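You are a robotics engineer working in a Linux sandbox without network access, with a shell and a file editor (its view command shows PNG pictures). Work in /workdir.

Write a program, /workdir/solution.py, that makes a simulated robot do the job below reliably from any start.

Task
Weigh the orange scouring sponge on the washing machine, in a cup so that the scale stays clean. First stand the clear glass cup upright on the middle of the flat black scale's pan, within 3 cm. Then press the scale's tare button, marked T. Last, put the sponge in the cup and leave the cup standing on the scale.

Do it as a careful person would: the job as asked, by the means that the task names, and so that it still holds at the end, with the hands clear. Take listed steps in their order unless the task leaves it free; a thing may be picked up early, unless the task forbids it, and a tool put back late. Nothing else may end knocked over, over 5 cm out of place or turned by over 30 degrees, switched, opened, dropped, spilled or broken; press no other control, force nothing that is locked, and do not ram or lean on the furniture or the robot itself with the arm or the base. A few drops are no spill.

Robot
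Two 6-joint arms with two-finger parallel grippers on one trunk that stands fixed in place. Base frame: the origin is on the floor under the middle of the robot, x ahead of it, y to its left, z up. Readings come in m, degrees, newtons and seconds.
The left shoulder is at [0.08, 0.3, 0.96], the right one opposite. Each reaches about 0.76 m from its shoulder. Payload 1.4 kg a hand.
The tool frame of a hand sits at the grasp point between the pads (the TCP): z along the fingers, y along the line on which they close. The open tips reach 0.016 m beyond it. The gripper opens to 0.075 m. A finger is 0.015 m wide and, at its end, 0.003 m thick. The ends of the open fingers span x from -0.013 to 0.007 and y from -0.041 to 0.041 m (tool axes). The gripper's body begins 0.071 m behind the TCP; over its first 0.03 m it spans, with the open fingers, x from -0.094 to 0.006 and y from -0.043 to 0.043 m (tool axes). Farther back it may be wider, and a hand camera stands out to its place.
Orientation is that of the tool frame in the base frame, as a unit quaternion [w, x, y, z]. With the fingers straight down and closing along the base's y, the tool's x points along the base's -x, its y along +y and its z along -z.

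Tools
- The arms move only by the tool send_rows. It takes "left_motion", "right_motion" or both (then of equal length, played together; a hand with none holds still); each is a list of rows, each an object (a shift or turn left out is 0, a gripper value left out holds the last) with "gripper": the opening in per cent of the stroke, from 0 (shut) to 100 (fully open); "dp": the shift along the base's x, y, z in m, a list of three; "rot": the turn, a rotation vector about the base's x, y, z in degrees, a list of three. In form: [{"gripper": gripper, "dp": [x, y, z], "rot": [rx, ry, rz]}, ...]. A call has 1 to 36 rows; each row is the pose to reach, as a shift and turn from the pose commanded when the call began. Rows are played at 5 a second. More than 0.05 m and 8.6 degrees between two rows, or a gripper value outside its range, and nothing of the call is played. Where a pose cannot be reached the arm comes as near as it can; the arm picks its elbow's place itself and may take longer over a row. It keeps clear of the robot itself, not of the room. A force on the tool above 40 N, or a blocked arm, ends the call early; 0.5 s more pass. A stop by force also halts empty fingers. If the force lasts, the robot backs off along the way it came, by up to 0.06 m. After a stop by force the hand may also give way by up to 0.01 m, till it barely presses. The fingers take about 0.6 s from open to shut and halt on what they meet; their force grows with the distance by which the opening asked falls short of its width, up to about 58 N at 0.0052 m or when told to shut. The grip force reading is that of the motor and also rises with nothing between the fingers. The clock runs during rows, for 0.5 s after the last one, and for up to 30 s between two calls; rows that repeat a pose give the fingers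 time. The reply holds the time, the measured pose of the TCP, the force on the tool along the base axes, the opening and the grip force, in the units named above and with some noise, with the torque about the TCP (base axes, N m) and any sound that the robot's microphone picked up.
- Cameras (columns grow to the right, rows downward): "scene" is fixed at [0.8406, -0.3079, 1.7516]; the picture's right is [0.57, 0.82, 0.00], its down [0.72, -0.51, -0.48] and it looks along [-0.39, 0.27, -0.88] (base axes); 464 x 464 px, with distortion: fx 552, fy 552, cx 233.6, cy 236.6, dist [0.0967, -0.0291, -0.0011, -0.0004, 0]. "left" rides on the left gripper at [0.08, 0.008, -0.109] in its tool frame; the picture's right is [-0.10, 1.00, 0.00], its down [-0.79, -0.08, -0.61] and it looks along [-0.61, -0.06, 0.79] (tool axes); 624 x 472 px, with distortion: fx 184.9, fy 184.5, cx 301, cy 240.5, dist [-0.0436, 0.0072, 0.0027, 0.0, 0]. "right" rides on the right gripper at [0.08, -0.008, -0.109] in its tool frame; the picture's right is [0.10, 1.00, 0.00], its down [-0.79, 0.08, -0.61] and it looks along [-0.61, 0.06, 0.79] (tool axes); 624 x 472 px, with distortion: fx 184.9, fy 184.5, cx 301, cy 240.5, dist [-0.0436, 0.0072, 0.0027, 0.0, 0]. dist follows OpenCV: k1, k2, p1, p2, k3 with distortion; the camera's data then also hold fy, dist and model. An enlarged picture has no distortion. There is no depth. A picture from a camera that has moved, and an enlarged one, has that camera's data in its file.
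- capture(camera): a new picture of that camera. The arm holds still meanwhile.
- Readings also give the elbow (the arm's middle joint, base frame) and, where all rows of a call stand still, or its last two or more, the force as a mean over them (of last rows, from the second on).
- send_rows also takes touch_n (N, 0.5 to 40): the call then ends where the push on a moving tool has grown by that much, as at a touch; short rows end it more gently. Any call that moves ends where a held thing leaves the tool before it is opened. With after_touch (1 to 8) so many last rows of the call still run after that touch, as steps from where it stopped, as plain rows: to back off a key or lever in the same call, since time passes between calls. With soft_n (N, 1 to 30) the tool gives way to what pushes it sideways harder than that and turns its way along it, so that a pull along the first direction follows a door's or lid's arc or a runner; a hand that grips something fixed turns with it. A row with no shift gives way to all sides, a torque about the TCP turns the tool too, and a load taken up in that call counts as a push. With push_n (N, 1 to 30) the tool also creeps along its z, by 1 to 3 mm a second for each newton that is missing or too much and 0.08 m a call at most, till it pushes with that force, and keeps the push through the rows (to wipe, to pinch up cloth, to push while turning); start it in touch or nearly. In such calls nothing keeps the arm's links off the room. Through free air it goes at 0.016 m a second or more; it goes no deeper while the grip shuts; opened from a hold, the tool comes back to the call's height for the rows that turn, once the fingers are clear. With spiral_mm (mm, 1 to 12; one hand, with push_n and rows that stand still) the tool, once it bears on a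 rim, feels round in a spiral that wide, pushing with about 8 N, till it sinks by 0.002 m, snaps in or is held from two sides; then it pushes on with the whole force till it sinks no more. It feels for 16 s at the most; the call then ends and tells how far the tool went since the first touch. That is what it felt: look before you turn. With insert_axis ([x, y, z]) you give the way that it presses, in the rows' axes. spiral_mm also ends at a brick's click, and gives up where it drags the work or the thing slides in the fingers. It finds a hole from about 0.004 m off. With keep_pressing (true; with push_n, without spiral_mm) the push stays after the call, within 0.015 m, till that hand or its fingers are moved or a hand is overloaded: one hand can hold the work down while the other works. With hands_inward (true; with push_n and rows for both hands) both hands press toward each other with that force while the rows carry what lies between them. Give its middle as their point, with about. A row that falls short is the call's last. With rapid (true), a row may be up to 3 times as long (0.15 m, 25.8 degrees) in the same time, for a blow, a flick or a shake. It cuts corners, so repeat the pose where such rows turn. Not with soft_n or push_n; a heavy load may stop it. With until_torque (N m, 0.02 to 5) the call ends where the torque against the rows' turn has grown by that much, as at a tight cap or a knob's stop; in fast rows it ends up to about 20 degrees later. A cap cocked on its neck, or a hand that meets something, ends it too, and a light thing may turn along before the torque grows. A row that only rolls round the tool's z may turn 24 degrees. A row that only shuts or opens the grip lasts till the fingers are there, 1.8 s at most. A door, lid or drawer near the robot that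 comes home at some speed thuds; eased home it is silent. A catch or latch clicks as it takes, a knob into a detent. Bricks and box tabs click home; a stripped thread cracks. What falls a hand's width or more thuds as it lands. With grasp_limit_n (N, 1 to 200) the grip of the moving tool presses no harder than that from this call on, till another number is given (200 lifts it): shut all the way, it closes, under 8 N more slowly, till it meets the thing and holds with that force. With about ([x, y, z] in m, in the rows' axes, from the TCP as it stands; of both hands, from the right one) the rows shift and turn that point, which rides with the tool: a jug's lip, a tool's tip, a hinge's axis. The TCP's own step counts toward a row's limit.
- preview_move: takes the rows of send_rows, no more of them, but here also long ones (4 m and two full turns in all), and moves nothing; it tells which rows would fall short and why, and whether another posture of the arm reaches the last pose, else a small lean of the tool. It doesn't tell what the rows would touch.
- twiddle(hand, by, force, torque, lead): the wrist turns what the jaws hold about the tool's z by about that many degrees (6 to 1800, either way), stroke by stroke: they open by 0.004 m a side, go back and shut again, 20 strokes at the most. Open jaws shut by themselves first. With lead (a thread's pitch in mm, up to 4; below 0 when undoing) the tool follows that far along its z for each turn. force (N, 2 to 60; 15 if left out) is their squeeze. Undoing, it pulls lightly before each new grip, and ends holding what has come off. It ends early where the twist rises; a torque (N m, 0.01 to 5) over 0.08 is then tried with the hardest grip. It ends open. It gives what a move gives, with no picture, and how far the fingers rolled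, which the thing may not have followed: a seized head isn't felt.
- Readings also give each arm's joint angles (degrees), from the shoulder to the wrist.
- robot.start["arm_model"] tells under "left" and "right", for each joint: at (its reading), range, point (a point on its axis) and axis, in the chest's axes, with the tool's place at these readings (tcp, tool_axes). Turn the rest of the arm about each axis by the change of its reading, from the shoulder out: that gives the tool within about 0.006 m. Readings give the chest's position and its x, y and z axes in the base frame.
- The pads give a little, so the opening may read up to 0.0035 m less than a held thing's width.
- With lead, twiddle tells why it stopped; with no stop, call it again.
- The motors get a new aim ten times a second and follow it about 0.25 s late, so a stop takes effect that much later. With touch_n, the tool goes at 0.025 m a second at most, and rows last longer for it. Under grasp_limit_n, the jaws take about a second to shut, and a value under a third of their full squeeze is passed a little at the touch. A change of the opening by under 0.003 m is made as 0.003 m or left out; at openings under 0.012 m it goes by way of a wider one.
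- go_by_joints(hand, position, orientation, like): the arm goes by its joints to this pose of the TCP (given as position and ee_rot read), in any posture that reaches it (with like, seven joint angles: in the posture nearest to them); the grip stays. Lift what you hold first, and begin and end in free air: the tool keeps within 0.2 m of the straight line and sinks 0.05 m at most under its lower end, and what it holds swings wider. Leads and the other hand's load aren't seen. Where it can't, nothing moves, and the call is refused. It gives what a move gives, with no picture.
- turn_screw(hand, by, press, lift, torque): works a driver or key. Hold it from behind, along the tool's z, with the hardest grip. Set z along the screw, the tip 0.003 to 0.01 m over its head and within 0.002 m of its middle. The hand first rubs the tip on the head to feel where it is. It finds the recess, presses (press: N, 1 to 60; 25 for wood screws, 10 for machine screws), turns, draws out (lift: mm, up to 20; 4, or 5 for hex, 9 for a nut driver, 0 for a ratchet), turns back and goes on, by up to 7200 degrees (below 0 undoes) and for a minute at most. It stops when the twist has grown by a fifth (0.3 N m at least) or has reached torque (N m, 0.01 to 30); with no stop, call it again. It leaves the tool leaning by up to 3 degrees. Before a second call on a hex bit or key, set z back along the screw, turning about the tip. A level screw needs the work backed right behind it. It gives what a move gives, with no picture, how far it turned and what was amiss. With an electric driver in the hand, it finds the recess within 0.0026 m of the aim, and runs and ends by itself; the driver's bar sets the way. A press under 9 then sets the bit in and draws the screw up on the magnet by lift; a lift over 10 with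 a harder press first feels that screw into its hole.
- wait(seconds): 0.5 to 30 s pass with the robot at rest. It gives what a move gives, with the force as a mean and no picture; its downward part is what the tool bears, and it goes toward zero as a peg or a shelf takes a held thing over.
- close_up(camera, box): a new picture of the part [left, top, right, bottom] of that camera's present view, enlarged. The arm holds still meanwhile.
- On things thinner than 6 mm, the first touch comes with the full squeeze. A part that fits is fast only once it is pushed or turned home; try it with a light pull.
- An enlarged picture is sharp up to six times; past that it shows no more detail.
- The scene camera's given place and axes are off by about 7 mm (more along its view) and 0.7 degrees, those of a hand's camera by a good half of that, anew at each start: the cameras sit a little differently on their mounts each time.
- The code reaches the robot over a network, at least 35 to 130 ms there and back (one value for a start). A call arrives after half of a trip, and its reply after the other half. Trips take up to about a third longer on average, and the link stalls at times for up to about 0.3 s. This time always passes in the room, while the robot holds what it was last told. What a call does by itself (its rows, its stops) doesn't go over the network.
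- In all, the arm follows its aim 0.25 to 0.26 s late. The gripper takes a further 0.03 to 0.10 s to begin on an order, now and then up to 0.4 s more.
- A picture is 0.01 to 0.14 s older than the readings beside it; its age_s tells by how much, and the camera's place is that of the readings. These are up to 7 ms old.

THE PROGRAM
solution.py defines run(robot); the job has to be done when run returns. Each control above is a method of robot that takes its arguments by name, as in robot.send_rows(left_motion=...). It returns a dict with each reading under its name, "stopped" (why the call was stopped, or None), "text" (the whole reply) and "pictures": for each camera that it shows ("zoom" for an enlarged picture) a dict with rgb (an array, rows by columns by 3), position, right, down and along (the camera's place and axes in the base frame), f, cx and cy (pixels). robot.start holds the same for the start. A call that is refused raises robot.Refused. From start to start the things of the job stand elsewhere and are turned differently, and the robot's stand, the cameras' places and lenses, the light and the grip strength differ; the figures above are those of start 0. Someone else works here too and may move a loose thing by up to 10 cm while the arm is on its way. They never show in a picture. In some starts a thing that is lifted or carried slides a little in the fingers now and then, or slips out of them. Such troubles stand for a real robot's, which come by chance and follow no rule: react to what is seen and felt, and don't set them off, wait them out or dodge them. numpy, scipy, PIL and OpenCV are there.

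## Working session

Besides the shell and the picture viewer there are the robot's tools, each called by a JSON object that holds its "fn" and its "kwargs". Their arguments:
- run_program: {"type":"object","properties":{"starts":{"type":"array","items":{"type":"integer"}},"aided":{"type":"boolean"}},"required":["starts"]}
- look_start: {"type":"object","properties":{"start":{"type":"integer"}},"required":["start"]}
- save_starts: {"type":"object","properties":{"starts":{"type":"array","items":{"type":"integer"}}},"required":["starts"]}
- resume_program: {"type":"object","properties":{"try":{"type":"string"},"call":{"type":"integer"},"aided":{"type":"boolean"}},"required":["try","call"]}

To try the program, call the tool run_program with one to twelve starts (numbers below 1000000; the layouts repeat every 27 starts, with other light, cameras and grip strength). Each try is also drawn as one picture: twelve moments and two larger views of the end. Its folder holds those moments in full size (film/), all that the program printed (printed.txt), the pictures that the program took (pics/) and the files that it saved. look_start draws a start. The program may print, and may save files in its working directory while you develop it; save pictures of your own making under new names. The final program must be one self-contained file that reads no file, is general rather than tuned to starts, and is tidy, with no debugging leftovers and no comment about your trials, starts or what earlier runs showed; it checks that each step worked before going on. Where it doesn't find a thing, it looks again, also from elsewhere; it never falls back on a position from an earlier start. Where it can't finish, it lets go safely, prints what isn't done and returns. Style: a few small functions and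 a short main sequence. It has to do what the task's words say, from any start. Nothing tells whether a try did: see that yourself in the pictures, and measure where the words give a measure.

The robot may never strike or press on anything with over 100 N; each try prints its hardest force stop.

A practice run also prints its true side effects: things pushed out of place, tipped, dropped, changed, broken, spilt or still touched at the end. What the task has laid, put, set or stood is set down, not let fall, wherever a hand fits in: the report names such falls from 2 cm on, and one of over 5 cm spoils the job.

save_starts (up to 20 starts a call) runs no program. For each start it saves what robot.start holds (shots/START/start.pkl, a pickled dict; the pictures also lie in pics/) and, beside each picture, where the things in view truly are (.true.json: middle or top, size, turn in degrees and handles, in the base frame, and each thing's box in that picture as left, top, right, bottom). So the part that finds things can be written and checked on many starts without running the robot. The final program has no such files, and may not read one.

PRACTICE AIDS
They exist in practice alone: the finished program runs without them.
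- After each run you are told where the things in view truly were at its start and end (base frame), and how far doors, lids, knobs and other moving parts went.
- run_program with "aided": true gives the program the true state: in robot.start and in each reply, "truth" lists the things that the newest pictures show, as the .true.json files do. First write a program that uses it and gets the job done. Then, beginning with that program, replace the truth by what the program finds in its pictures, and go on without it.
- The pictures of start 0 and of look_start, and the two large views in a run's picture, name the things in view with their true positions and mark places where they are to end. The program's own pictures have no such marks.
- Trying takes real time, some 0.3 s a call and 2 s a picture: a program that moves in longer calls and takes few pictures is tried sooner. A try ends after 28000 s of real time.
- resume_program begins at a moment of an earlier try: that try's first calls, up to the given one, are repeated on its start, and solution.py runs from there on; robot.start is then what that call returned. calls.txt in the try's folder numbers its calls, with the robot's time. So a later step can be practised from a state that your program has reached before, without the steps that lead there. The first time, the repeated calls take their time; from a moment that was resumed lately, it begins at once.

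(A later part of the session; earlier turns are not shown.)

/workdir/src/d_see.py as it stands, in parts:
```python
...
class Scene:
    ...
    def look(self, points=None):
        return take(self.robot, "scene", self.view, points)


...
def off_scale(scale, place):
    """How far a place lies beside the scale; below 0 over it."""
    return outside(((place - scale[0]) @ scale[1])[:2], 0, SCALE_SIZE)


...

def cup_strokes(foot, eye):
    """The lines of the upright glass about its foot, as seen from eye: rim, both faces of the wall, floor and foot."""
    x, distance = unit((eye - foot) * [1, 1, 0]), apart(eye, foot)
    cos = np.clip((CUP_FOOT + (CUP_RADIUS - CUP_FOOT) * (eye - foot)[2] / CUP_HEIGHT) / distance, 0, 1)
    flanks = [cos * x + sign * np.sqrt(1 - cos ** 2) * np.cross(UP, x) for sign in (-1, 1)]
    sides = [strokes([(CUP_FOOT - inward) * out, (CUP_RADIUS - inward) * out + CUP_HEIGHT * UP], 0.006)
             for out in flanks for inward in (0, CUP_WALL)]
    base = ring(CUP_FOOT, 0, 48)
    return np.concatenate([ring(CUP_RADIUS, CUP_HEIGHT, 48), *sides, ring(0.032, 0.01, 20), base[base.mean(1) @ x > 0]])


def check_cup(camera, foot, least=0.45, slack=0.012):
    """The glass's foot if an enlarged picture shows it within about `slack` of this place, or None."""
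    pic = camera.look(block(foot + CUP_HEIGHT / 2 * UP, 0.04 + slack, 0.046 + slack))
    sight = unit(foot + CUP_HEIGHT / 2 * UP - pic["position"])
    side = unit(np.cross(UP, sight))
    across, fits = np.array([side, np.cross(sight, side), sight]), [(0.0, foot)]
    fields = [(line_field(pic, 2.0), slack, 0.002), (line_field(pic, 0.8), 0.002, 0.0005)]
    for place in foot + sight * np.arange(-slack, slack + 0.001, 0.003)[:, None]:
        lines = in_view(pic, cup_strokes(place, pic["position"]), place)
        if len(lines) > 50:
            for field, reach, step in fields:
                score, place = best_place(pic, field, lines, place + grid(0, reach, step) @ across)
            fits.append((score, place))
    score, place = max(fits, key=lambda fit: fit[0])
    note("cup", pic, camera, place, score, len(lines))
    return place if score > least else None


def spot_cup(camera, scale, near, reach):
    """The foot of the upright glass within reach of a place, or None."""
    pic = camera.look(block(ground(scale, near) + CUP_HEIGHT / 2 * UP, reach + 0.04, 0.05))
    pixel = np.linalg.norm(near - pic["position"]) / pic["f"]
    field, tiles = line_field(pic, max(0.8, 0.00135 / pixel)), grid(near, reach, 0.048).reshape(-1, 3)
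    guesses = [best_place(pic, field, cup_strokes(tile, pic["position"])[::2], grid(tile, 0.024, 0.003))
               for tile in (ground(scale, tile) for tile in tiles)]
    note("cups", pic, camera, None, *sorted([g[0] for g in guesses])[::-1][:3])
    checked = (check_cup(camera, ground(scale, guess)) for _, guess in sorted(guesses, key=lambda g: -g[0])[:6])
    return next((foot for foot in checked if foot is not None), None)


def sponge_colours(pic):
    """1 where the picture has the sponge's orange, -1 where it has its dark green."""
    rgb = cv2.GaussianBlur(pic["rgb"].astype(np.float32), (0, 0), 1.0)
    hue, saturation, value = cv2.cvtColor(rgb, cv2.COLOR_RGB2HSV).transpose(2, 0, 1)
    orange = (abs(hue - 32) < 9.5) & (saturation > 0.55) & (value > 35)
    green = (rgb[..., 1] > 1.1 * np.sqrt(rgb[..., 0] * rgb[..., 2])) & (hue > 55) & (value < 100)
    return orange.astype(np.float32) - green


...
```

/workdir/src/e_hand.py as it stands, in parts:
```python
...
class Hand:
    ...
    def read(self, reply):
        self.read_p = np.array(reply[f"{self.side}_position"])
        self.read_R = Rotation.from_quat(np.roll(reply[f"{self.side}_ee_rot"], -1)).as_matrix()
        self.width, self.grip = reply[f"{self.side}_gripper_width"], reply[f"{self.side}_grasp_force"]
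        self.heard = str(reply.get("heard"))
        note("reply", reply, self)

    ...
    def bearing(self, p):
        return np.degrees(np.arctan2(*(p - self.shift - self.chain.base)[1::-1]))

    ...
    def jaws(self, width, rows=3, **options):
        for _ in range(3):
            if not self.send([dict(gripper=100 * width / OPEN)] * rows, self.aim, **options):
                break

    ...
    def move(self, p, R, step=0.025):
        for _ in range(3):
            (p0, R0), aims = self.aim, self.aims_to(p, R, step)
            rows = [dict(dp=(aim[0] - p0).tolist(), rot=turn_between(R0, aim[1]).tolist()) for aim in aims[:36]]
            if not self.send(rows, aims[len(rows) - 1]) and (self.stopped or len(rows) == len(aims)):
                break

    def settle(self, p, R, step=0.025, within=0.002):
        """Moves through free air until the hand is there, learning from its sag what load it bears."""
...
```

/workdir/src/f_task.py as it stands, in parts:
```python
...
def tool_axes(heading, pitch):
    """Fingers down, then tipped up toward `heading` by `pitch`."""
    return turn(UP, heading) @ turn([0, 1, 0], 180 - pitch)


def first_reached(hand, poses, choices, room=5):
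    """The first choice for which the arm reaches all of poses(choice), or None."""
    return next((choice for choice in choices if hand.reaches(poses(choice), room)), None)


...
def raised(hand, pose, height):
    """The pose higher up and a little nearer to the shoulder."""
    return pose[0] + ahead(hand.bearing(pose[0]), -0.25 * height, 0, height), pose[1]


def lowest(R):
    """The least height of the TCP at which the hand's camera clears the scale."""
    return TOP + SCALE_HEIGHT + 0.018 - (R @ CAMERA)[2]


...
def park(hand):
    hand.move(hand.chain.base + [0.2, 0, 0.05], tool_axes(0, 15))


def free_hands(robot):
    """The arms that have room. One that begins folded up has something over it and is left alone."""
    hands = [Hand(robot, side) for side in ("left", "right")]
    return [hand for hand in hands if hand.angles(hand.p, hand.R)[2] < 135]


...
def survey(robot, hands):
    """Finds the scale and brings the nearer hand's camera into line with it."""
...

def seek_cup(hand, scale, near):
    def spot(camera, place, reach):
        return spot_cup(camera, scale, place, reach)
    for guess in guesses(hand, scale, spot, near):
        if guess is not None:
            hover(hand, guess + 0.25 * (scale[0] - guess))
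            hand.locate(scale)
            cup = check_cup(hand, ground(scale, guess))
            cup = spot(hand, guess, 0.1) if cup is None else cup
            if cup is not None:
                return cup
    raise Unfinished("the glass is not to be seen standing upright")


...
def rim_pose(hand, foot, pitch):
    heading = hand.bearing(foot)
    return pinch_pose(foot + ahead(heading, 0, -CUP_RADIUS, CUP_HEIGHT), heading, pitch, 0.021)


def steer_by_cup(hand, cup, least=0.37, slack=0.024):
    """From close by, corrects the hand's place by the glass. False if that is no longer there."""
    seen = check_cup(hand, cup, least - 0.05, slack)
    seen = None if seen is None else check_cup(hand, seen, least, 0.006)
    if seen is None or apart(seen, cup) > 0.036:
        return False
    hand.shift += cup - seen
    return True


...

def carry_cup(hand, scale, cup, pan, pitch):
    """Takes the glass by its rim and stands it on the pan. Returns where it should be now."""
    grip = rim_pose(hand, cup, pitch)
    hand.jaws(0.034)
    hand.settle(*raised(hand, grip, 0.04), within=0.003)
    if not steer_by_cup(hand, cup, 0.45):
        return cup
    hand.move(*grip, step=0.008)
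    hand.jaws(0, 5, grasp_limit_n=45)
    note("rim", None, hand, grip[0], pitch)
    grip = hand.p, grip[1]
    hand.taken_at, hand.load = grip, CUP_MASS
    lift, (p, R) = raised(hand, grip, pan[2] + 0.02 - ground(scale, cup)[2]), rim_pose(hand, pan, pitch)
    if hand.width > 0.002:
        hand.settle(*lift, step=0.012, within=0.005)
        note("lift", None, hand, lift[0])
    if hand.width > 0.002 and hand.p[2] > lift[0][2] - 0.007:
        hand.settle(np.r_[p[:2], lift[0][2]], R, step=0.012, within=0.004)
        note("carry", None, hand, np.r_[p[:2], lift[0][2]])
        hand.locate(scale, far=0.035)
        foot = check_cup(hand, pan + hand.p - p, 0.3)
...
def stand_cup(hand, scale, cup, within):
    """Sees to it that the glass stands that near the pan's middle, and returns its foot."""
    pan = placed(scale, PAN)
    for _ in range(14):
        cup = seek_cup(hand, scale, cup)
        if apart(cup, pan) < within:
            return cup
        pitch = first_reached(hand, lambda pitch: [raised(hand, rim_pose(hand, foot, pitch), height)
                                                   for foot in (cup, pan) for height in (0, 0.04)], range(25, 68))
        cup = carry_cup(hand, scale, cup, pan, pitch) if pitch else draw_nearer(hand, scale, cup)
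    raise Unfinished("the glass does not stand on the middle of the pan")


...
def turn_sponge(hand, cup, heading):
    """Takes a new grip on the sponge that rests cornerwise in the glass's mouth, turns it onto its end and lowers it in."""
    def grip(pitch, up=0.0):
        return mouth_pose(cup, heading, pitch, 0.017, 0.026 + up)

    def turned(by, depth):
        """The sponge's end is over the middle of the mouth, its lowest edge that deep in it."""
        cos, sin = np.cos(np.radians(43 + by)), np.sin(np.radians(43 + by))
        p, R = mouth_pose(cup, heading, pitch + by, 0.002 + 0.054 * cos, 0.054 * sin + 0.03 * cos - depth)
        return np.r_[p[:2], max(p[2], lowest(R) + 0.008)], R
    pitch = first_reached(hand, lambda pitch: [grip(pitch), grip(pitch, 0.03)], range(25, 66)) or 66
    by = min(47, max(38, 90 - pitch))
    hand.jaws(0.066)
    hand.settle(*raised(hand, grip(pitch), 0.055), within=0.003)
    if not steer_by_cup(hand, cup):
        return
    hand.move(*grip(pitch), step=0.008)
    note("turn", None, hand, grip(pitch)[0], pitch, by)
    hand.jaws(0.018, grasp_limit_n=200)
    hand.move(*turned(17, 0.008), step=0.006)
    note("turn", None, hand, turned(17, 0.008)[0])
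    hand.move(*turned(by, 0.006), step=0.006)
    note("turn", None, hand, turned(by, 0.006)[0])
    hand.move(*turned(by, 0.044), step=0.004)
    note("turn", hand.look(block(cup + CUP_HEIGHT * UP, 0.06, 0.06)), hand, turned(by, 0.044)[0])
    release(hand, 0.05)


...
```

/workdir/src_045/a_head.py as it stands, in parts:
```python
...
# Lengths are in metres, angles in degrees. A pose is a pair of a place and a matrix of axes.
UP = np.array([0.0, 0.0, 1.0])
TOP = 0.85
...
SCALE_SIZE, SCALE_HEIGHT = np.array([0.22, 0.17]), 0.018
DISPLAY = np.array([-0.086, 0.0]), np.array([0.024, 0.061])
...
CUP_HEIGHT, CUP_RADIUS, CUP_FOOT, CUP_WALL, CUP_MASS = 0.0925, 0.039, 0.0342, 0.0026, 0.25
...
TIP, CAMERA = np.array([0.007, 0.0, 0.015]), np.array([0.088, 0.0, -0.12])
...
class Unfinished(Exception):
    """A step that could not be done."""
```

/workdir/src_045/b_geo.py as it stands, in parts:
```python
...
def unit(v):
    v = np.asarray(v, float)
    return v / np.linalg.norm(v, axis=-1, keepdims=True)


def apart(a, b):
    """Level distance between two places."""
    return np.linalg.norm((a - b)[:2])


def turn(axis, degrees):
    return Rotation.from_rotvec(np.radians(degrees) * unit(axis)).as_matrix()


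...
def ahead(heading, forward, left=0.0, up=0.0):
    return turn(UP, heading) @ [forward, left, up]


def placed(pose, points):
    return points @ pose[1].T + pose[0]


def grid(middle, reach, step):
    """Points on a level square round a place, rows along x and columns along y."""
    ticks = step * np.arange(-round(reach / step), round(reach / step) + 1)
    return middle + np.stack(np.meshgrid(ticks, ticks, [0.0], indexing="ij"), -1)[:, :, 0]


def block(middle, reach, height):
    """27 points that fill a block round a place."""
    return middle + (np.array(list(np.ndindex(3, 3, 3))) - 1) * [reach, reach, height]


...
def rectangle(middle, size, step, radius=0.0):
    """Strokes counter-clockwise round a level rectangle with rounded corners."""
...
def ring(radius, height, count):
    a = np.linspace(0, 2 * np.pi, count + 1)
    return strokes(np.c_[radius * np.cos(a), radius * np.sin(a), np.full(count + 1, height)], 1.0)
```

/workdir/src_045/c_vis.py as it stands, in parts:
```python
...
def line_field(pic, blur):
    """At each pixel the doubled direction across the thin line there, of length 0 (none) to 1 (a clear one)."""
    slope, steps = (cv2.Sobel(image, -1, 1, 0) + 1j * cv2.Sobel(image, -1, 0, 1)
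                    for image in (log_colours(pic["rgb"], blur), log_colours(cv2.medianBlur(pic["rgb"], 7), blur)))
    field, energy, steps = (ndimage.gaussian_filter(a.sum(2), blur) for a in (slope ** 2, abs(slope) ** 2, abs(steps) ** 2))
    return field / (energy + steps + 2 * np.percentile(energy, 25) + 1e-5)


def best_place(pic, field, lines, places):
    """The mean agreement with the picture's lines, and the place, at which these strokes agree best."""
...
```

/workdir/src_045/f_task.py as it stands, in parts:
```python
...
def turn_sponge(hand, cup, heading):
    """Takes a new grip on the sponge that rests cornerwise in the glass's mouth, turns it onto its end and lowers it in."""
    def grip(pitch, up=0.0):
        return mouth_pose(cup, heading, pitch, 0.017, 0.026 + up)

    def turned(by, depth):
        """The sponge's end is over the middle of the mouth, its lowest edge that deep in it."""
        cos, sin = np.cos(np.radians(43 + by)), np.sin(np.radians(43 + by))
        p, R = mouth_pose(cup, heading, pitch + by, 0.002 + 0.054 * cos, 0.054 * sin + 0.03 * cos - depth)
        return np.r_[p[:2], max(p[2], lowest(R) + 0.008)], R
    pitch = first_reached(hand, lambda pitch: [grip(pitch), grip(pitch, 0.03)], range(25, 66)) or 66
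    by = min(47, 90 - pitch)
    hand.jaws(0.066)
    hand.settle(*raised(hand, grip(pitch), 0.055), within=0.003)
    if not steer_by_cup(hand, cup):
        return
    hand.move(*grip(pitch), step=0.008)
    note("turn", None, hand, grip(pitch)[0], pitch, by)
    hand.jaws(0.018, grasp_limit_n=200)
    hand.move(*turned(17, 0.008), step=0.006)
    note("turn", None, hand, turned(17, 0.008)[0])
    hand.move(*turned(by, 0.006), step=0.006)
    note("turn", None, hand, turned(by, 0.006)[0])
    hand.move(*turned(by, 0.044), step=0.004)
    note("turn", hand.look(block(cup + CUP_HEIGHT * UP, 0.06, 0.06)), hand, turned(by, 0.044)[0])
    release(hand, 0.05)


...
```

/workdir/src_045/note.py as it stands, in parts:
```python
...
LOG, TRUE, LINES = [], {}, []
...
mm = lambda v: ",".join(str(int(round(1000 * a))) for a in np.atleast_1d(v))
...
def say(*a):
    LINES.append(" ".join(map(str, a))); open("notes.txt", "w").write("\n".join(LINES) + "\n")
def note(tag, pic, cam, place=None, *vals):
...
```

```bash
cd /workdir
python3 - <<'E'
def rep(p,a,b):
    s=open(p).read(); assert a in s,(p,a); open(p,'w').write(s.replace(a,b))
rep('src/f_task.py','by = min(47, max(38, 90 - pitch))','by = min(47, 90 - pitch)')
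rep('src/f_task.py','pan[2] + 0.02 - ground','pan[2] + 0.017 - ground')
rep('src/a_head.py','UP = np.array([0.0, 0.0, 1.0])','UP, UPRIGHT = np.array([0.0, 0.0, 1.0]), np.eye(3)')
p='src/d_see.py'
rep(p,'''def cup_strokes(foot, eye):
    """The lines of the upright glass about its foot, as seen from eye: rim, both faces of the wall, floor and foot."""
    x, distance = unit((eye - foot) * [1, 1, 0]), apart(eye, foot)
    cos = np.clip((CUP_FOOT + (CUP_RADIUS - CUP_FOOT) * (eye - foot)[2] / CUP_HEIGHT) / distance, 0, 1)
''','''def cup_strokes(foot, eye, axes=UPRIGHT):
    """The lines of the glass about its foot, as seen from eye: rim, both faces of the wall, floor and foot."""
    eye = (eye - foot) @ axes
    x = unit(eye * [1, 1, 0])
    cos = np.clip((CUP_FOOT + (CUP_RADIUS - CUP_FOOT) * eye[2] / CUP_HEIGHT) / (eye @ x), 0, 1)
''')
rep(p,'''    return np.concatenate([ring(CUP_RADIUS, CUP_HEIGHT, 48), *sides, ring(0.032, 0.01, 20), base[base.mean(1) @ x > 0]])
''','''    lines = [ring(CUP_RADIUS, CUP_HEIGHT, 48), *sides, ring(0.032, 0.01, 20), base[base.mean(1) @ x > 0]]
    return np.concatenate(lines) @ axes.T
''')
rep(p,'''def check_cup(camera, foot, least=0.45, slack=0.012):
    """The glass's foot if an enlarged picture shows it within about `slack` of this place, or None."""
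    pic = camera.look(block(foot + CUP_HEIGHT / 2 * UP, 0.04 + slack, 0.046 + slack))
    sight = unit(foot + CUP_HEIGHT / 2 * UP - pic["position"])
''','''def check_cup(camera, foot, least=0.45, slack=0.012, axes=UPRIGHT):
    """The glass's foot if an enlarged picture shows it within about `slack` of this place, or None."""
    pic = camera.look(placed((foot, axes), block(CUP_HEIGHT / 2 * UP, 0.04 + slack, 0.046 + slack)))
    sight = unit(foot + CUP_HEIGHT / 2 * axes[:, 2] - pic["position"])
''')
rep(p,'cup_strokes(place, pic["position"]), place)','cup_strokes(place, pic["position"], axes), place)')
rep(p,'''def spot_cup(camera, scale, near, reach):
    """The foot of the upright glass within reach of a place, or None."""
    pic = camera.look(block(ground(scale, near) + CUP_HEIGHT / 2 * UP, reach + 0.04, 0.05))
    pixel = np.linalg.norm(near - pic["position"]) / pic["f"]
    field, tiles = line_field(pic, max(0.8, 0.00135 / pixel)), grid(near, reach, 0.048).reshape(-1, 3)
    guesses = [best_place(pic, field, cup_strokes(tile, pic["position"])[::2], grid(tile, 0.024, 0.003))
               for tile in (ground(scale, tile) for tile in tiles)]
''','''def lines_round(camera, foot, reach):
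    """A picture that would show a glass within reach of a place, and its thin lines."""
    pic = camera.look(block(foot + CUP_HEIGHT / 2 * UP, reach + 0.04, 0.05))
    return pic, line_field(pic, max(0.8, 0.00135 * pic["f"] / np.linalg.norm(foot - pic["position"])))


def spot_cup(camera, scale, near, reach):
    """The foot of the upright glass within reach of a place, or None."""
    pic, field = lines_round(camera, ground(scale, near), reach)
    guesses = [best_place(pic, field, cup_strokes(tile, pic["position"])[::2], grid(tile, 0.024, 0.003))
               for tile in (ground(scale, tile) for tile in grid(near, reach, 0.048).reshape(-1, 3))]
''')
rep(p,'''def sponge_colours(pic):''','''def leaning_poses(scale):
    """The ways in which the glass can rest with one side of its foot on the scale's edge."""
    for a, b in placed(scale, rectangle(0, SCALE_SIZE, 0.01, 0.02)):
        out = np.cross(unit(b - a), UP)
        for tilt in range(16, 36, 2):
            axes = turn(np.cross(UP, out), tilt)
            yield a + SCALE_HEIGHT * (out / np.tan(np.radians(tilt)) - UP) - CUP_FOOT * axes @ out, axes


def spot_leaning_cup(camera, scale, near, reach):
    """Pose of the glass if it leans off the scale's edge within reach of a place, or None."""
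    pic, field = lines_round(camera, ground(scale, near), reach)
    guesses = [(*best_place(pic, field, cup_strokes(foot, pic["position"], axes), grid(foot, 0.006, 0.002)), axes)
               for foot, axes in leaning_poses(scale) if apart(foot, near) < reach]
    note("leans", pic, camera, None, *[v for g in sorted(guesses, key=lambda g: -g[0])[:3] for v in (g[0], np.degrees(np.arccos(g[2][2, 2])))])
    for _, guess, axes in sorted(guesses, key=lambda g: -g[0])[:3]:
        foot = check_cup(camera, guess, 0.45, 0.006, axes)
        if foot is not None:
            return foot, axes


def sponge_colours(pic):''')
p='src/f_task.py'
rep(p,'''def seek_cup(hand, scale, near):
    def spot''','''def seek_cup(hand, scale, near):
    """The pose of the glass, which stands upright unless it leans on the scale's edge."""
    def spot''')
rep(p,'''            if cup is not None:
                return cup
    raise Unfinished("the glass is not to be seen standing upright")''','''            pose = spot_leaning_cup(hand, scale, guess, 0.12) if cup is None else (cup, UPRIGHT)
            if pose:
                return pose
    raise Unfinished("the glass is not to be seen standing")''')
rep(p,'''def carry_cup(hand''','''def nudge_cup(hand, scale, foot, axes):
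    """Pushes a leaning glass off the scale's edge, by the raised side of its foot so that it does not topple."""
    out = unit(axes[:, 2] * [1, 1, 0])
    heel = ground(scale, foot - CUP_FOOT * axes @ out)
    way = 0.012 - off_scale(scale, heel)

    def pose(pitch, along, up=0.0):
        R = turn(np.cross(out, UP), 22) @ tool_axes(hand.bearing(heel), pitch)
        p = np.r_[heel[:2], scale[0][2] + 0.007] + along * out - R @ TIP
        return np.r_[p[:2], max(p[2], lowest(R)) + up], R
    pitch = first_reached(hand, lambda pitch: [pose(pitch, -0.03, 0.11), pose(pitch, way)], range(28, 56)) or 56
    hand.jaws(0, grasp_limit_n=10)
    hand.move(*pose(pitch, -0.03, 0.11))
    hand.settle(*pose(pitch, -0.025), step=0.012)
    note("nudge", None, hand, pose(pitch, -0.025)[0], pitch, 1000 * way)
    hand.move(*pose(pitch, way), step=0.004)
    note("nudge", hand.look(), hand, pose(pitch, way)[0], pitch)
    hand.move(*pose(pitch, way - 0.03, 0.02), step=0.006)
    hand.move(*pose(pitch, way - 0.04, 0.11))
    return ground(scale, heel + (way + CUP_FOOT) * out)


def carry_cup(hand''')
rep(p,'''        cup = seek_cup(hand, scale, cup)
        if apart(cup, pan) < within:
            return cup
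''','''        cup, axes = seek_cup(hand, scale, cup)
        if axes is not UPRIGHT:
            cup = nudge_cup(hand, scale, cup, axes)
            continue
        if apart(cup, pan) < within:
            return cup
''')
E
cat > dev/e21.py <<'E'

def _run(robot):
    hands = free_hands(robot)
    for hand in hands: park(hand)
    hand, scale = survey(robot, hands)
    cup = stand_cup(hand, scale, spot_cup(Scene(robot), scale, scale[0], 0.33), 0.02)
    for over, x in ((0.014, 0.03), (0.024, 0.0), (0.005, 0.05), (0.029, 0.02)):
        target = placed(scale, np.array([x, 0.085 + CUP_FOOT - over, 0]))
        pitch = first_reached(hand, lambda pitch: [raised(hand, rim_pose(hand, foot, pitch), height) for foot in (cup, target) for height in (0, 0.04)], range(25, 68))
        guess = carry_cup(hand, scale, cup, target, pitch)
        t = TRUE["tumbler"]; say("LEAN", over, mm(t["centre"]), t["tilt"])
        cup = stand_cup(hand, scale, guess + 0.6 * (scale[0] - guess) * [1, 1, 0] * 0.5, 0.02)
    park(hand)
E
bash mk.sh dbg dev/e21.py
```

```text
1074 solution.py
```

{"fn": "run_program", "kwargs": {"starts": [28,20,13], "aided": true}}

```text
start 28: the program ran to its end; ended at 754 s after 604 calls; force stops 0; side effects: none; picture: runs/053_start28/film.png
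truly, at the start (base frame, m): tumbler middle [0.722, 0.351, 0.896], turned 111.0 degrees; kitchen scale pan top [0.678, 0.17, 0.868], turned -90.0 degrees; kitchen scale tare button middle [0.574, 0.115, 0.869], slid to -0.0 (shut 0.0, open 0.002); scouring sponge middle [0.684, 0.023, 0.884]; tumbler top [0.722, 0.351, 0.862], turned 111.0 degrees; detergent drawer middle [0.557, 0.353, 0.767], slid to -0.0 (shut 0.0, open 0.13); washing machine programme dial middle [0.499, 0.155, 0.768], turned to 0.0 degrees (shut 0.0, open 300.0); washing machine start button middle [0.503, -0.095, 0.776], slid to -0.0 (shut 0.0, open 0.004); kitchen scale middle [0.66, 0.17, 0.859], turned -90.0 degrees; soap basket middle [0.685, 0.022, 0.88], turned -78.0 degrees; hand soap bottle middle [0.73, -0.078, 0.922], turned -90.0 degrees; hand soap pump middle [0.73, -0.096, 1.025], slid to -0.0 (shut 0.0, open 0.013)
truly, at the end (base frame, m): tumbler middle [0.668, 0.168, 0.914], turned -101.0 degrees; kitchen scale tare button middle [0.574, 0.108, 0.869], slid to -0.0 (shut 0.0, open 0.002); scouring sponge middle [0.684, 0.023, 0.884]; tumbler top [0.668, 0.168, 0.88], turned -101.0 degrees; washing machine programme dial middle [0.499, 0.155, 0.768], turned to 0.0 degrees (shut 0.0, open 300.0); detergent drawer middle [0.557, 0.353, 0.767], slid to -0.0 (shut 0.0, open 0.13)
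truly, parts that move: kitchen scale tare button slides from 0 (shut) to 2 (open) mm: -0 at the start, -0 to -0 on the way, -0 at the end; detergent drawer slides from 0 (shut) to 130 (open) mm: -0 at the start, -0 to -0 on the way, -0 at the end; washing machine programme dial turns from 0 (shut) to 300 (open) degrees: 0 at the start, 0 to 0 on the way, 0 at the end; washing machine start button slides from 0 (shut) to 4 (open) mm: -0 at the start, -0 to -0 on the way, -0 at the end; hand soap pump slides from 0 (shut) to 13 (open) mm: -0 at the start, -0 to -0 on the way, -0 at the end

start 20: the program ran to its end; ended at 378 s after 273 calls; force stops 0; side effects: none; picture: runs/053_start20/film.png
truly, at the start (base frame, m): tumbler middle [0.687, 0.018, 0.896], turned 176.0 degrees; kitchen scale pan top [0.6, -0.147, 0.868], turned -135.0 degrees; kitchen scale tare button middle [0.487, -0.112, 0.869], slid to -0.0 (shut 0.0, open 0.002); scouring sponge middle [0.5, -0.255, 0.884]; tumbler top [0.687, 0.018, 0.862], turned 176.0 degrees; hand soap bottle middle [0.461, -0.359, 0.922], turned -135.0 degrees; soap basket middle [0.5, -0.257, 0.88], turned -123.0 degrees; hand soap pump middle [0.448, -0.372, 1.025], slid to -0.0 (shut 0.0, open 0.013); washing powder box middle [0.527, -0.416, 0.956], turned -135.0 degrees; kitchen scale middle [0.587, -0.134, 0.859], turned -135.0 degrees; washing machine programme dial middle [0.463, -0.031, 0.768], turned to 0.0 degrees (shut 0.0, open 300.0); rag box middle [0.693, -0.46, 0.951], turned -135.0 degrees; detergent drawer middle [0.644, 0.068, 0.767], slid to -0.0 (shut 0.0, open 0.13)
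truly, at the end (base frame, m): tumbler middle [0.601, -0.146, 0.914], turned 109.0 degrees; kitchen scale pan top [0.6, -0.147, 0.868], turned -135.0 degrees; kitchen scale tare button middle [0.487, -0.112, 0.869], slid to -0.0 (shut 0.0, open 0.002); scouring sponge middle [0.492, -0.268, 0.884]; tumbler top [0.601, -0.146, 0.88], turned 109.0 degrees; hand soap pump middle [0.448, -0.372, 1.025], slid to -0.0 (shut 0.0, open 0.013); hand soap bottle middle [0.461, -0.359, 0.922], turned -135.0 degrees; washing machine start button middle [0.288, -0.211, 0.776], slid to -0.0 (shut 0.0, open 0.004); soap basket middle [0.499, -0.262, 0.88], turned -125.0 degrees; washing powder box middle [0.527, -0.416, 0.956], turned -135.0 degrees; kitchen scale middle [0.587, -0.134, 0.859], turned -135.0 degrees; washing machine programme dial middle [0.463, -0.031, 0.768], turned to 0.0 degrees (shut 0.0, open 300.0)
truly, parts that move: kitchen scale tare button slides from 0 (shut) to 2 (open) mm: -0 at the start, -0 to -0 on the way, -0 at the end; hand soap pump slides from 0 (shut) to 13 (open) mm: -0 at the start, -0 to -0 on the way, -0 at the end; washing machine programme dial turns from 0 (shut) to 300 (open) degrees: 0 at the start, 0 to 0 on the way, 0 at the end; detergent drawer slides from 0 (shut) to 130 (open) mm: -0 at the start, -0 to -0 on the way, -0 at the end; washing machine start button slides from 0 (shut) to 4 (open) mm: -0 at the start, -0 to -0 on the way, -0 at the end

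start 13: the program crashed; ended at 362 s after 323 calls; force stops 0; side effects: tumbler tipped; picture: runs/053_start13/film.png
truly, at the start (base frame, m): tumbler middle [0.499, 0.45, 0.896], turned -105.0 degrees; kitchen scale pan top [0.528, 0.27, 0.868], turned -90.0 degrees; kitchen scale tare button middle [0.424, 0.215, 0.869], slid to -0.0 (shut 0.0, open 0.002); scouring sponge middle [0.534, 0.123, 0.884]; kitchen scale middle [0.51, 0.27, 0.859], turned -90.0 degrees; washing machine programme dial middle [0.349, 0.255, 0.768], turned to 0.0 degrees (shut 0.0, open 300.0); detergent drawer middle [0.407, 0.453, 0.767], slid to -0.0 (shut 0.0, open 0.13); soap basket middle [0.535, 0.122, 0.88], turned -78.0 degrees; washing machine start button middle [0.353, 0.005, 0.776], slid to -0.0 (shut 0.0, open 0.004); hand soap bottle middle [0.58, 0.022, 0.922], turned -90.0 degrees; hand soap pump middle [0.58, 0.004, 1.025], slid to -0.0 (shut 0.0, open 0.013); washing powder box middle [0.667, 0.028, 0.956], turned -90.0 degrees; washing machine door middle [0.346, 0.254, 0.455], turned to -0.0 degrees (shut 0.0, open 92.0)
truly, at the end (base frame, m): tumbler middle [0.528, 0.453, 0.888], turned -176.0 degrees; kitchen scale pan top [0.528, 0.27, 0.868], turned -90.0 degrees; kitchen scale tare button middle [0.424, 0.215, 0.869], slid to -0.0 (shut 0.0, open 0.002); scouring sponge middle [0.534, 0.123, 0.884]; tumbler top [0.528, 0.419, 0.886], turned -176.0 degrees; kitchen scale middle [0.51, 0.27, 0.859], turned -90.0 degrees; soap basket middle [0.535, 0.122, 0.88], turned -78.0 degrees; washing machine programme dial middle [0.349, 0.255, 0.768], turned to 0.0 degrees (shut 0.0, open 300.0); hand soap pump middle [0.58, 0.004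, 1.025], slid to -0.0 (shut 0.0, open 0.013); hand soap bottle middle [0.58, 0.022, 0.922], turned -90.0 degrees; detergent drawer middle [0.407, 0.453, 0.767], slid to -0.0 (shut 0.0, open 0.13); washing machine start button middle [0.353, 0.005, 0.776], slid to -0.0 (shut 0.0, open 0.004); washing powder box middle [0.667, 0.028, 0.956], turned -90.0 degrees
truly, parts that move: kitchen scale tare button slides from 0 (shut) to 2 (open) mm: -0 at the start, -0 to -0 on the way, -0 at the end; washing machine programme dial turns from 0 (shut) to 300 (open) degrees: 0 at the start, 0 to 0 on the way, 0 at the end; detergent drawer slides from 0 (shut) to 130 (open) mm: -0 at the start, -0 to -0 on the way, -0 at the end; washing machine start button slides from 0 (shut) to 4 (open) mm: -0 at the start, -0 to -0 on the way, -0 at the end; hand soap pump slides from 0 (shut) to 13 (open) mm: -0 at the start, -0 to -0 on the way, -0 at the end; washing machine door turns from 0 (shut) to 92 (open) degrees: -0 at the start, -0 to -0 on the way, -0 at the end
Traceback (most recent call last):
  File "solution.py", line 1060, in run
    try: _run(robot)
         ~~~~^^^^^^^
  File "solution.py", line 1073, in _run
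    cup = stand_cup(hand, scale, guess + 0.6 * (scale[0] - guess) * [1, 1, 0] * 0.5, 0.02)
  File "solution.py", line 818, in stand_cup
    cup, axes = seek_cup(hand, scale, cup)
                ~~~~~~~~^^^^^^^^^^^^^^^^^^
  File "solution.py", line 652, in seek_cup
    raise Unfinished("the glass is not to be seen standing")
<run_path>.Unfinished: the glass is not to be seen standing
```

```bash
cd /workdir; for s in 28 20 13; do echo == $s; grep -E -A1 '^(LEAN|leans|nudge|rim|   !)' runs/053_start$s/notes.txt | grep -vE '^(--|lift|locate|cups)' | cut -c1-105 | head -48; done
```

```text
== 28
rim H 52.0 off 1,1,6 w 5 g 49.5 F [-8.  0. -0.] L 28
rim H 48.0 off 1,1,1 w 5 g 52.5 F [-7.  1. -0.] L 0
LEAN 0.014 685,292,904 19
leans H 0.62 18.0 0.61 18.0 0.59 16.0
cup H 0.67 152.0 at 681,284,864 err -4,-8,6 tilt 19
nudge H 49.0 15.29 off 0,1,-1 w 0 g 0.0 F [ 6. -2. -1.] L 28
nudge H 49.0 off -1,-2,-2 w 0 g 0.0 F [-1. -1. -1.] L 28
leans H 0.52 16.0 0.51 16.0 0.38 16.0
cup H 0.56 152.0 at 685,293,863 err 0,0,5 tilt 18
nudge H 47.0 6.98 off 1,-1,0 w 0 g 0.1 F [-7.  2. -2.] L 39
nudge H 47.0 off -1,-1,-1 w 0 g 0.0 F [-0.  0. -0.] L 39
leans H 0.55 16.0 0.55 16.0 0.46 16.0
cup H 0.57 152.0 at 685,292,861 err 0,-1,3 tilt 18
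nudge H 48.0 8.39 off 1,-1,0 w 0 g 0.2 F [-4.  2. -2.] L 40
nudge H 48.0 off -1,-1,-1 w 0 g 0.1 F [-4.  1. -1.] L 40
leans H 0.65 18.0 0.63 18.0 0.61 16.0
cup H 0.68 152.0 at 681,285,864 err -4,-8,6 tilt 18
nudge H 48.0 14.62 off 1,0,-1 w 0 g 0.0 F [-6.  1. -1.] L 40
nudge H 48.0 off -1,-1,-1 w 0 g 0.2 F [-1. -1.  1.] L 40
leans H 0.54 16.0 0.54 16.0 0.47 16.0
cup H 0.55 152.0 at 686,296,863 err 1,3,5 tilt 18
nudge H 49.0 3.56 off 0,-1,0 w 0 g 0.1 F [-10.   2.  -1.] L 40
nudge H 49.0 off 1,0,0 w 0 g 0.2 F [-8.  1. -0.] L 40
leans H 0.64 18.0 0.64 20.0 0.63 16.0
cup H 0.67 152.0 at 686,281,862 err 0,-12,4 tilt 18
nudge H 49.0 18.56 off 1,-1,-1 w 0 g 0.0 F [ 3. -1. -1.] L 50
nudge H 49.0 off 0,-2,-1 w 0 g 0.1 F [ 8. -1. -0.] L 50
leans H 0.65 18.0 0.64 16.0 0.63 18.0
cup H 0.66 152.0 at 683,285,863 err -3,-12,5 tilt 16
nudge H 48.0 14.76 off 0,-1,1 w 0 g 0.1 F [-11.   2.  -1.] L 50
nudge H 48.0 off -1,0,1 w 0 g 0.1 F [ 3. -1. -0.] L 50
leans H 0.66 16.0 0.66 16.0 0.66 18.0
cup H 0.69 152.0 at 682,287,862 err -4,-10,4 tilt 16
nudge H 49.0 13.11 off 0,0,0 w 0 g 0.0 F [-6.  2. -2.] L 25
nudge H 49.0 off -1,-2,-2 w 0 g 0.0 F [ 3.  0. -0.] L 25
leans H 0.64 16.0 0.64 16.0 0.62 18.0
cup H 0.69 152.0 at 683,289,861 err -4,-10,4 tilt 16
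nudge H 50.0 11.12 off 0,-1,-2 w 0 g 0.1 F [-2. -0. -1.] L 45
nudge H 50.0 off 0,-2,1 w 0 g 0.1 F [ 1. -1. -0.] L 45
leans H 0.65 16.0 0.63 16.0 0.62 18.0
cup H 0.68 152.0 at 683,289,862 err -5,-10,5 tilt 16
nudge H 49.0 10.62 off 0,0,1 w 0 g 0.1 F [-1. -0. -1.] L 45
nudge H 49.0 off 1,-2,0 w 0 g 0.1 F [1. 0. 1.] L 45
rim H 47.0 off 3,1,3 w 5 g 48.4 F [ 7. -0.  3.] L 45
rim H 48.0 off 4,1,2 w 5 g 48.9 F [ 2. -1.  0.] L 36
LEAN 0.024 660,286,905 22
leans H 0.64 22.0 0.63 24.0 0.62 20.0
cup H 0.68 152.0 at 656,272,866 err -4,-14,7 tilt 22
== 20
rim H 64.0 off 0,2,2 w 10 g 39.6 F [0. 1. 0.] L 10
rim H 40.0 off 2,1,4 w 5 g 52.5 F [-0.  0.  1.] L 32
rim H 55.0 off 0,2,0 w 8 g 42.0 F [-1.  1.  0.] L 20
LEAN 0.014 696,-74,904 20
leans H 0.45 20.0 0.44 22.0 0.44 20.0
cup H 0.63 152.0 at 700,-89,862 err 4,-15,4 tilt 20
nudge H 28.0 23.57 off 4,4,17 w 0 g 9.0 F [-2. -1.  5.] L -50
nudge H 28.0 off -1,-3,-5 w 0 g 8.9 F [-4. -1. -0.] L -50
rim H 60.0 off 1,1,6 w 7 g 45.8 F [3. 0. 2.] L 23
rim H 50.0 off 1,1,0 w 6 g 47.6 F [-0.  0.  1.] L 27
LEAN 0.024 670,-54,905 22
leans H 0.43 24.0 0.42 26.0 0.41 24.0
cup H 0.61 152.0 at 671,-73,868 err 1,-19,9 tilt 22
nudge H 28.0 32.51 off 0,0,-2 w 0 g 11.3 F [-6. -2. -1.] L 0
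nudge H 28.0 off 0,-2,-2 w 0 g 10.6 F [ 1.  0. -0.] L 0
rim H 56.0 off -2,3,-3 w 9 g 41.6 F [-7. -2. -2.] L 0
rim H 59.0 off -1,4,-2 w 9 g 41.4 F [-2. -1.  0.] L 0
   ! 258.4 stopped in row 11 (right hand): the held thing left the tool; the comm None w 0
carry H off -6,-5,25 w 0 g 44.5 F [-0.  0. -0.] L 250
LEAN 0.005 675,-124,914 0
rim H 50.0 off -2,3,-6 w 8 g 43.1 F [ 1.  0. -0.] L 0
rim H 51.0 off -2,1,-4 w 8 g 42.8 F [-0. -1.  0.] L 0
LEAN 0.029 682,-70,906 24
leans H 0.49 24.0 0.49 24.0 0.48 26.0
cup H 0.63 152.0 at 683,-87,865 err 1,-17,5 tilt 24
nudge H 28.0 33.48 off -1,0,-1 w 0 g 0.1 F [-4. -1. -2.] L 3
nudge H 28.0 off -1,0,-4 w 0 g 0.0 F [3. 1. 1.] L 3
rim H 60.0 off -3,1,-4 w 11 g 37.4 F [-5. -2.  0.] L 3
== 13
rim H 25.0 off -1,0,-4 w 5 g 52.3 F [0. 0. 0.] L 0
rim H 25.0 off -1,0,-3 w 5 g 52.4 F [ 1. -0.  0.] L 14
LEAN 0.014 536,389,905 20
leans H 0.66 18.0 0.66 20.0 0.65 22.0
cup H 0.63 152.0 at 544,387,862 err 8,-2,3 tilt 20
nudge H 28.0 24.19 off 1,-1,0 w 0 g 40.3 F [ 0. -1.  2.] L 19
nudge H 28.0 off -1,-2,-3 w 0 g 40.4 F [-7.  1. -2.] L 19
rim H 25.0 off 0,0,-2 w 4 g 51.5 F [4. 0. 2.] L 34
rim H 25.0 off 0,1,-2 w 5 g 52.2 F [ 1. -1.  1.] L 27
LEAN 0.024 507,383,906 25
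leans H 0.69 26.0 0.69 28.0 0.69 24.0
cup H 0.67 152.0 at 514,374,867 err 7,-9,7 tilt 25
nudge H 28.0 35.13 off 1,-1,0 w 0 g 40.0 F [-2. -0. -0.] L 20
nudge H 28.0 off -2,-3,-2 w 0 g 40.3 F [-3. -1. -2.] L 20
rim H 25.0 off -1,-1,-3 w 4 g 51.7 F [-0.  0. -1.] L 20
rim H 25.0 off 0,1,-2 w 4 g 52.3 F [-6.  1.  0.] L 20
LEAN 0.005 554,394,904 18
leans H 0.65 18.0 0.65 18.0 0.65 16.0
cup H 0.66 152.0 at 561,393,863 err 7,-1,5 tilt 18
nudge H 28.0 18.22 off 1,-1,-1 w 1 g 0.1 F [ 6. -2.  0.] L 16
nudge H 28.0 off -1,-4,-2 w 1 g 0.1 F [-3.  0. -1.] L 16
rim H 25.0 off -1,1,-3 w 4 g 51.9 F [-1.  0. -0.] L 16
rim H 25.0 off 0,1,-3 w 4 g 52.0 F [ 5. -1.  0.] L 29
LEAN 0.029 528,453,888 87
leans H 0.13 16.0 0.13 16.0 0.12 34.0
cup H 0.14 152.0 at 493,401,856 err -35,-52,14 tilt 87
leans H 0.14 16.0 0.14 16.0 0.14 16.0
cup H 0.2 141.0 at 439,397,860 err -89,-56,18 tilt 87
leans H 0.14 16.0 0.14 16.0 0.13 16.0
cup H 0.26 99.0 at 436,400,865 err -92,-53,23 tilt 87
leans H 0.14 16.0 0.13 16.0 0.13 16.0
cup H 0.25 104.0 at 434,401,865 err -94,-52,23 tilt 87
```

```bash
cd /workdir && python3 - <<'E'
def rep(p,a,b):
    s=open(p).read(); assert a in s,(p,a); open(p,'w').write(s.replace(a,b))
p='src/f_task.py'
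s=open(p).read()
i,j=s.index('def nudge_cup'),s.index('def carry_cup')
s=s[:i]+'''def nudge_cup(hand, scale, foot, axes):
    """Pushes a leaning glass off the scale's edge, by the raised side of its foot so that it does not topple.

    The hand leans away from the glass and keeps over the scale. Returns where the glass should be now."""
    out, tilt = unit(axes[:, 2] * [1, 1, 0]), np.arccos(axes[2, 2])
    heel, way = foot - CUP_FOOT * axes @ out, 2 * CUP_FOOT * np.cos(tilt) - SCALE_HEIGHT / np.tan(tilt) + 0.018
    display = placed(scale, np.r_[DISPLAY[0], 0])
    heading = min(hand.bearing(heel) + np.array([-12, 12]), key=lambda way: apart(heel - ahead(way, 0.15), display))

    def pose(pitch, along, up=0.0):
        R = turn(np.cross(out, UP), 22) @ tool_axes(heading, pitch)
        p = np.r_[heel[:2], scale[0][2] + 0.007] + along * out - R @ TIP
        return np.r_[p[:2], max(p[2], lowest(R)) + up], R
    pitch = first_reached(hand, lambda pitch: [pose(pitch, -0.03, 0.11), pose(pitch, way)], range(28, 56)) or 56
    hand.jaws(0, grasp_limit_n=10)
    hand.move(*pose(pitch, -0.03, 0.11))
    hand.settle(*pose(pitch, -0.03, 0.05), step=0.012, within=0.003)
    if steer_by_cup(hand, foot, axes=axes):
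        hand.settle(*pose(pitch, -0.022), step=0.012)
        note("nudge", None, hand, pose(pitch, -0.022)[0], pitch, 1000 * way)
        hand.move(*pose(pitch, way), step=0.004)
        note("nudge", hand.look(), hand, pose(pitch, way)[0], pitch)
        hand.move(*pose(pitch, way - 0.03, 0.02), step=0.006)
    hand.move(*pose(pitch, -0.02, 0.11))
    return ground(scale, heel + (way + CUP_FOOT) * out)


'''+s[j:]
open(p,'w').write(s)
rep(p,'def steer_by_cup(hand, cup, least=0.37, slack=0.024):','def steer_by_cup(hand, cup, least=0.37, slack=0.024, axes=UPRIGHT):')
rep(p,'check_cup(hand, cup, least - 0.05, slack)','check_cup(hand, cup, least - 0.05, slack, axes)')
rep(p,'check_cup(hand, seen, least, 0.006)','check_cup(hand, seen, least, 0.006, axes)')
rep(p,'''key=lambda way: apart(heel - ahead(way, 0.15), display))''','''key=lambda to: apart(heel - ahead(to, 0.15), display))''')
rep('dev/e21.py','((0.014, 0.03), (0.024, 0.0), (0.005, 0.05), (0.029, 0.02))','((0.014, 0.05), (0.022, -0.02), (0.007, 0.02))')
E
bash mk.sh dbg dev/e21.py
```

```text
1079 solution.py
```

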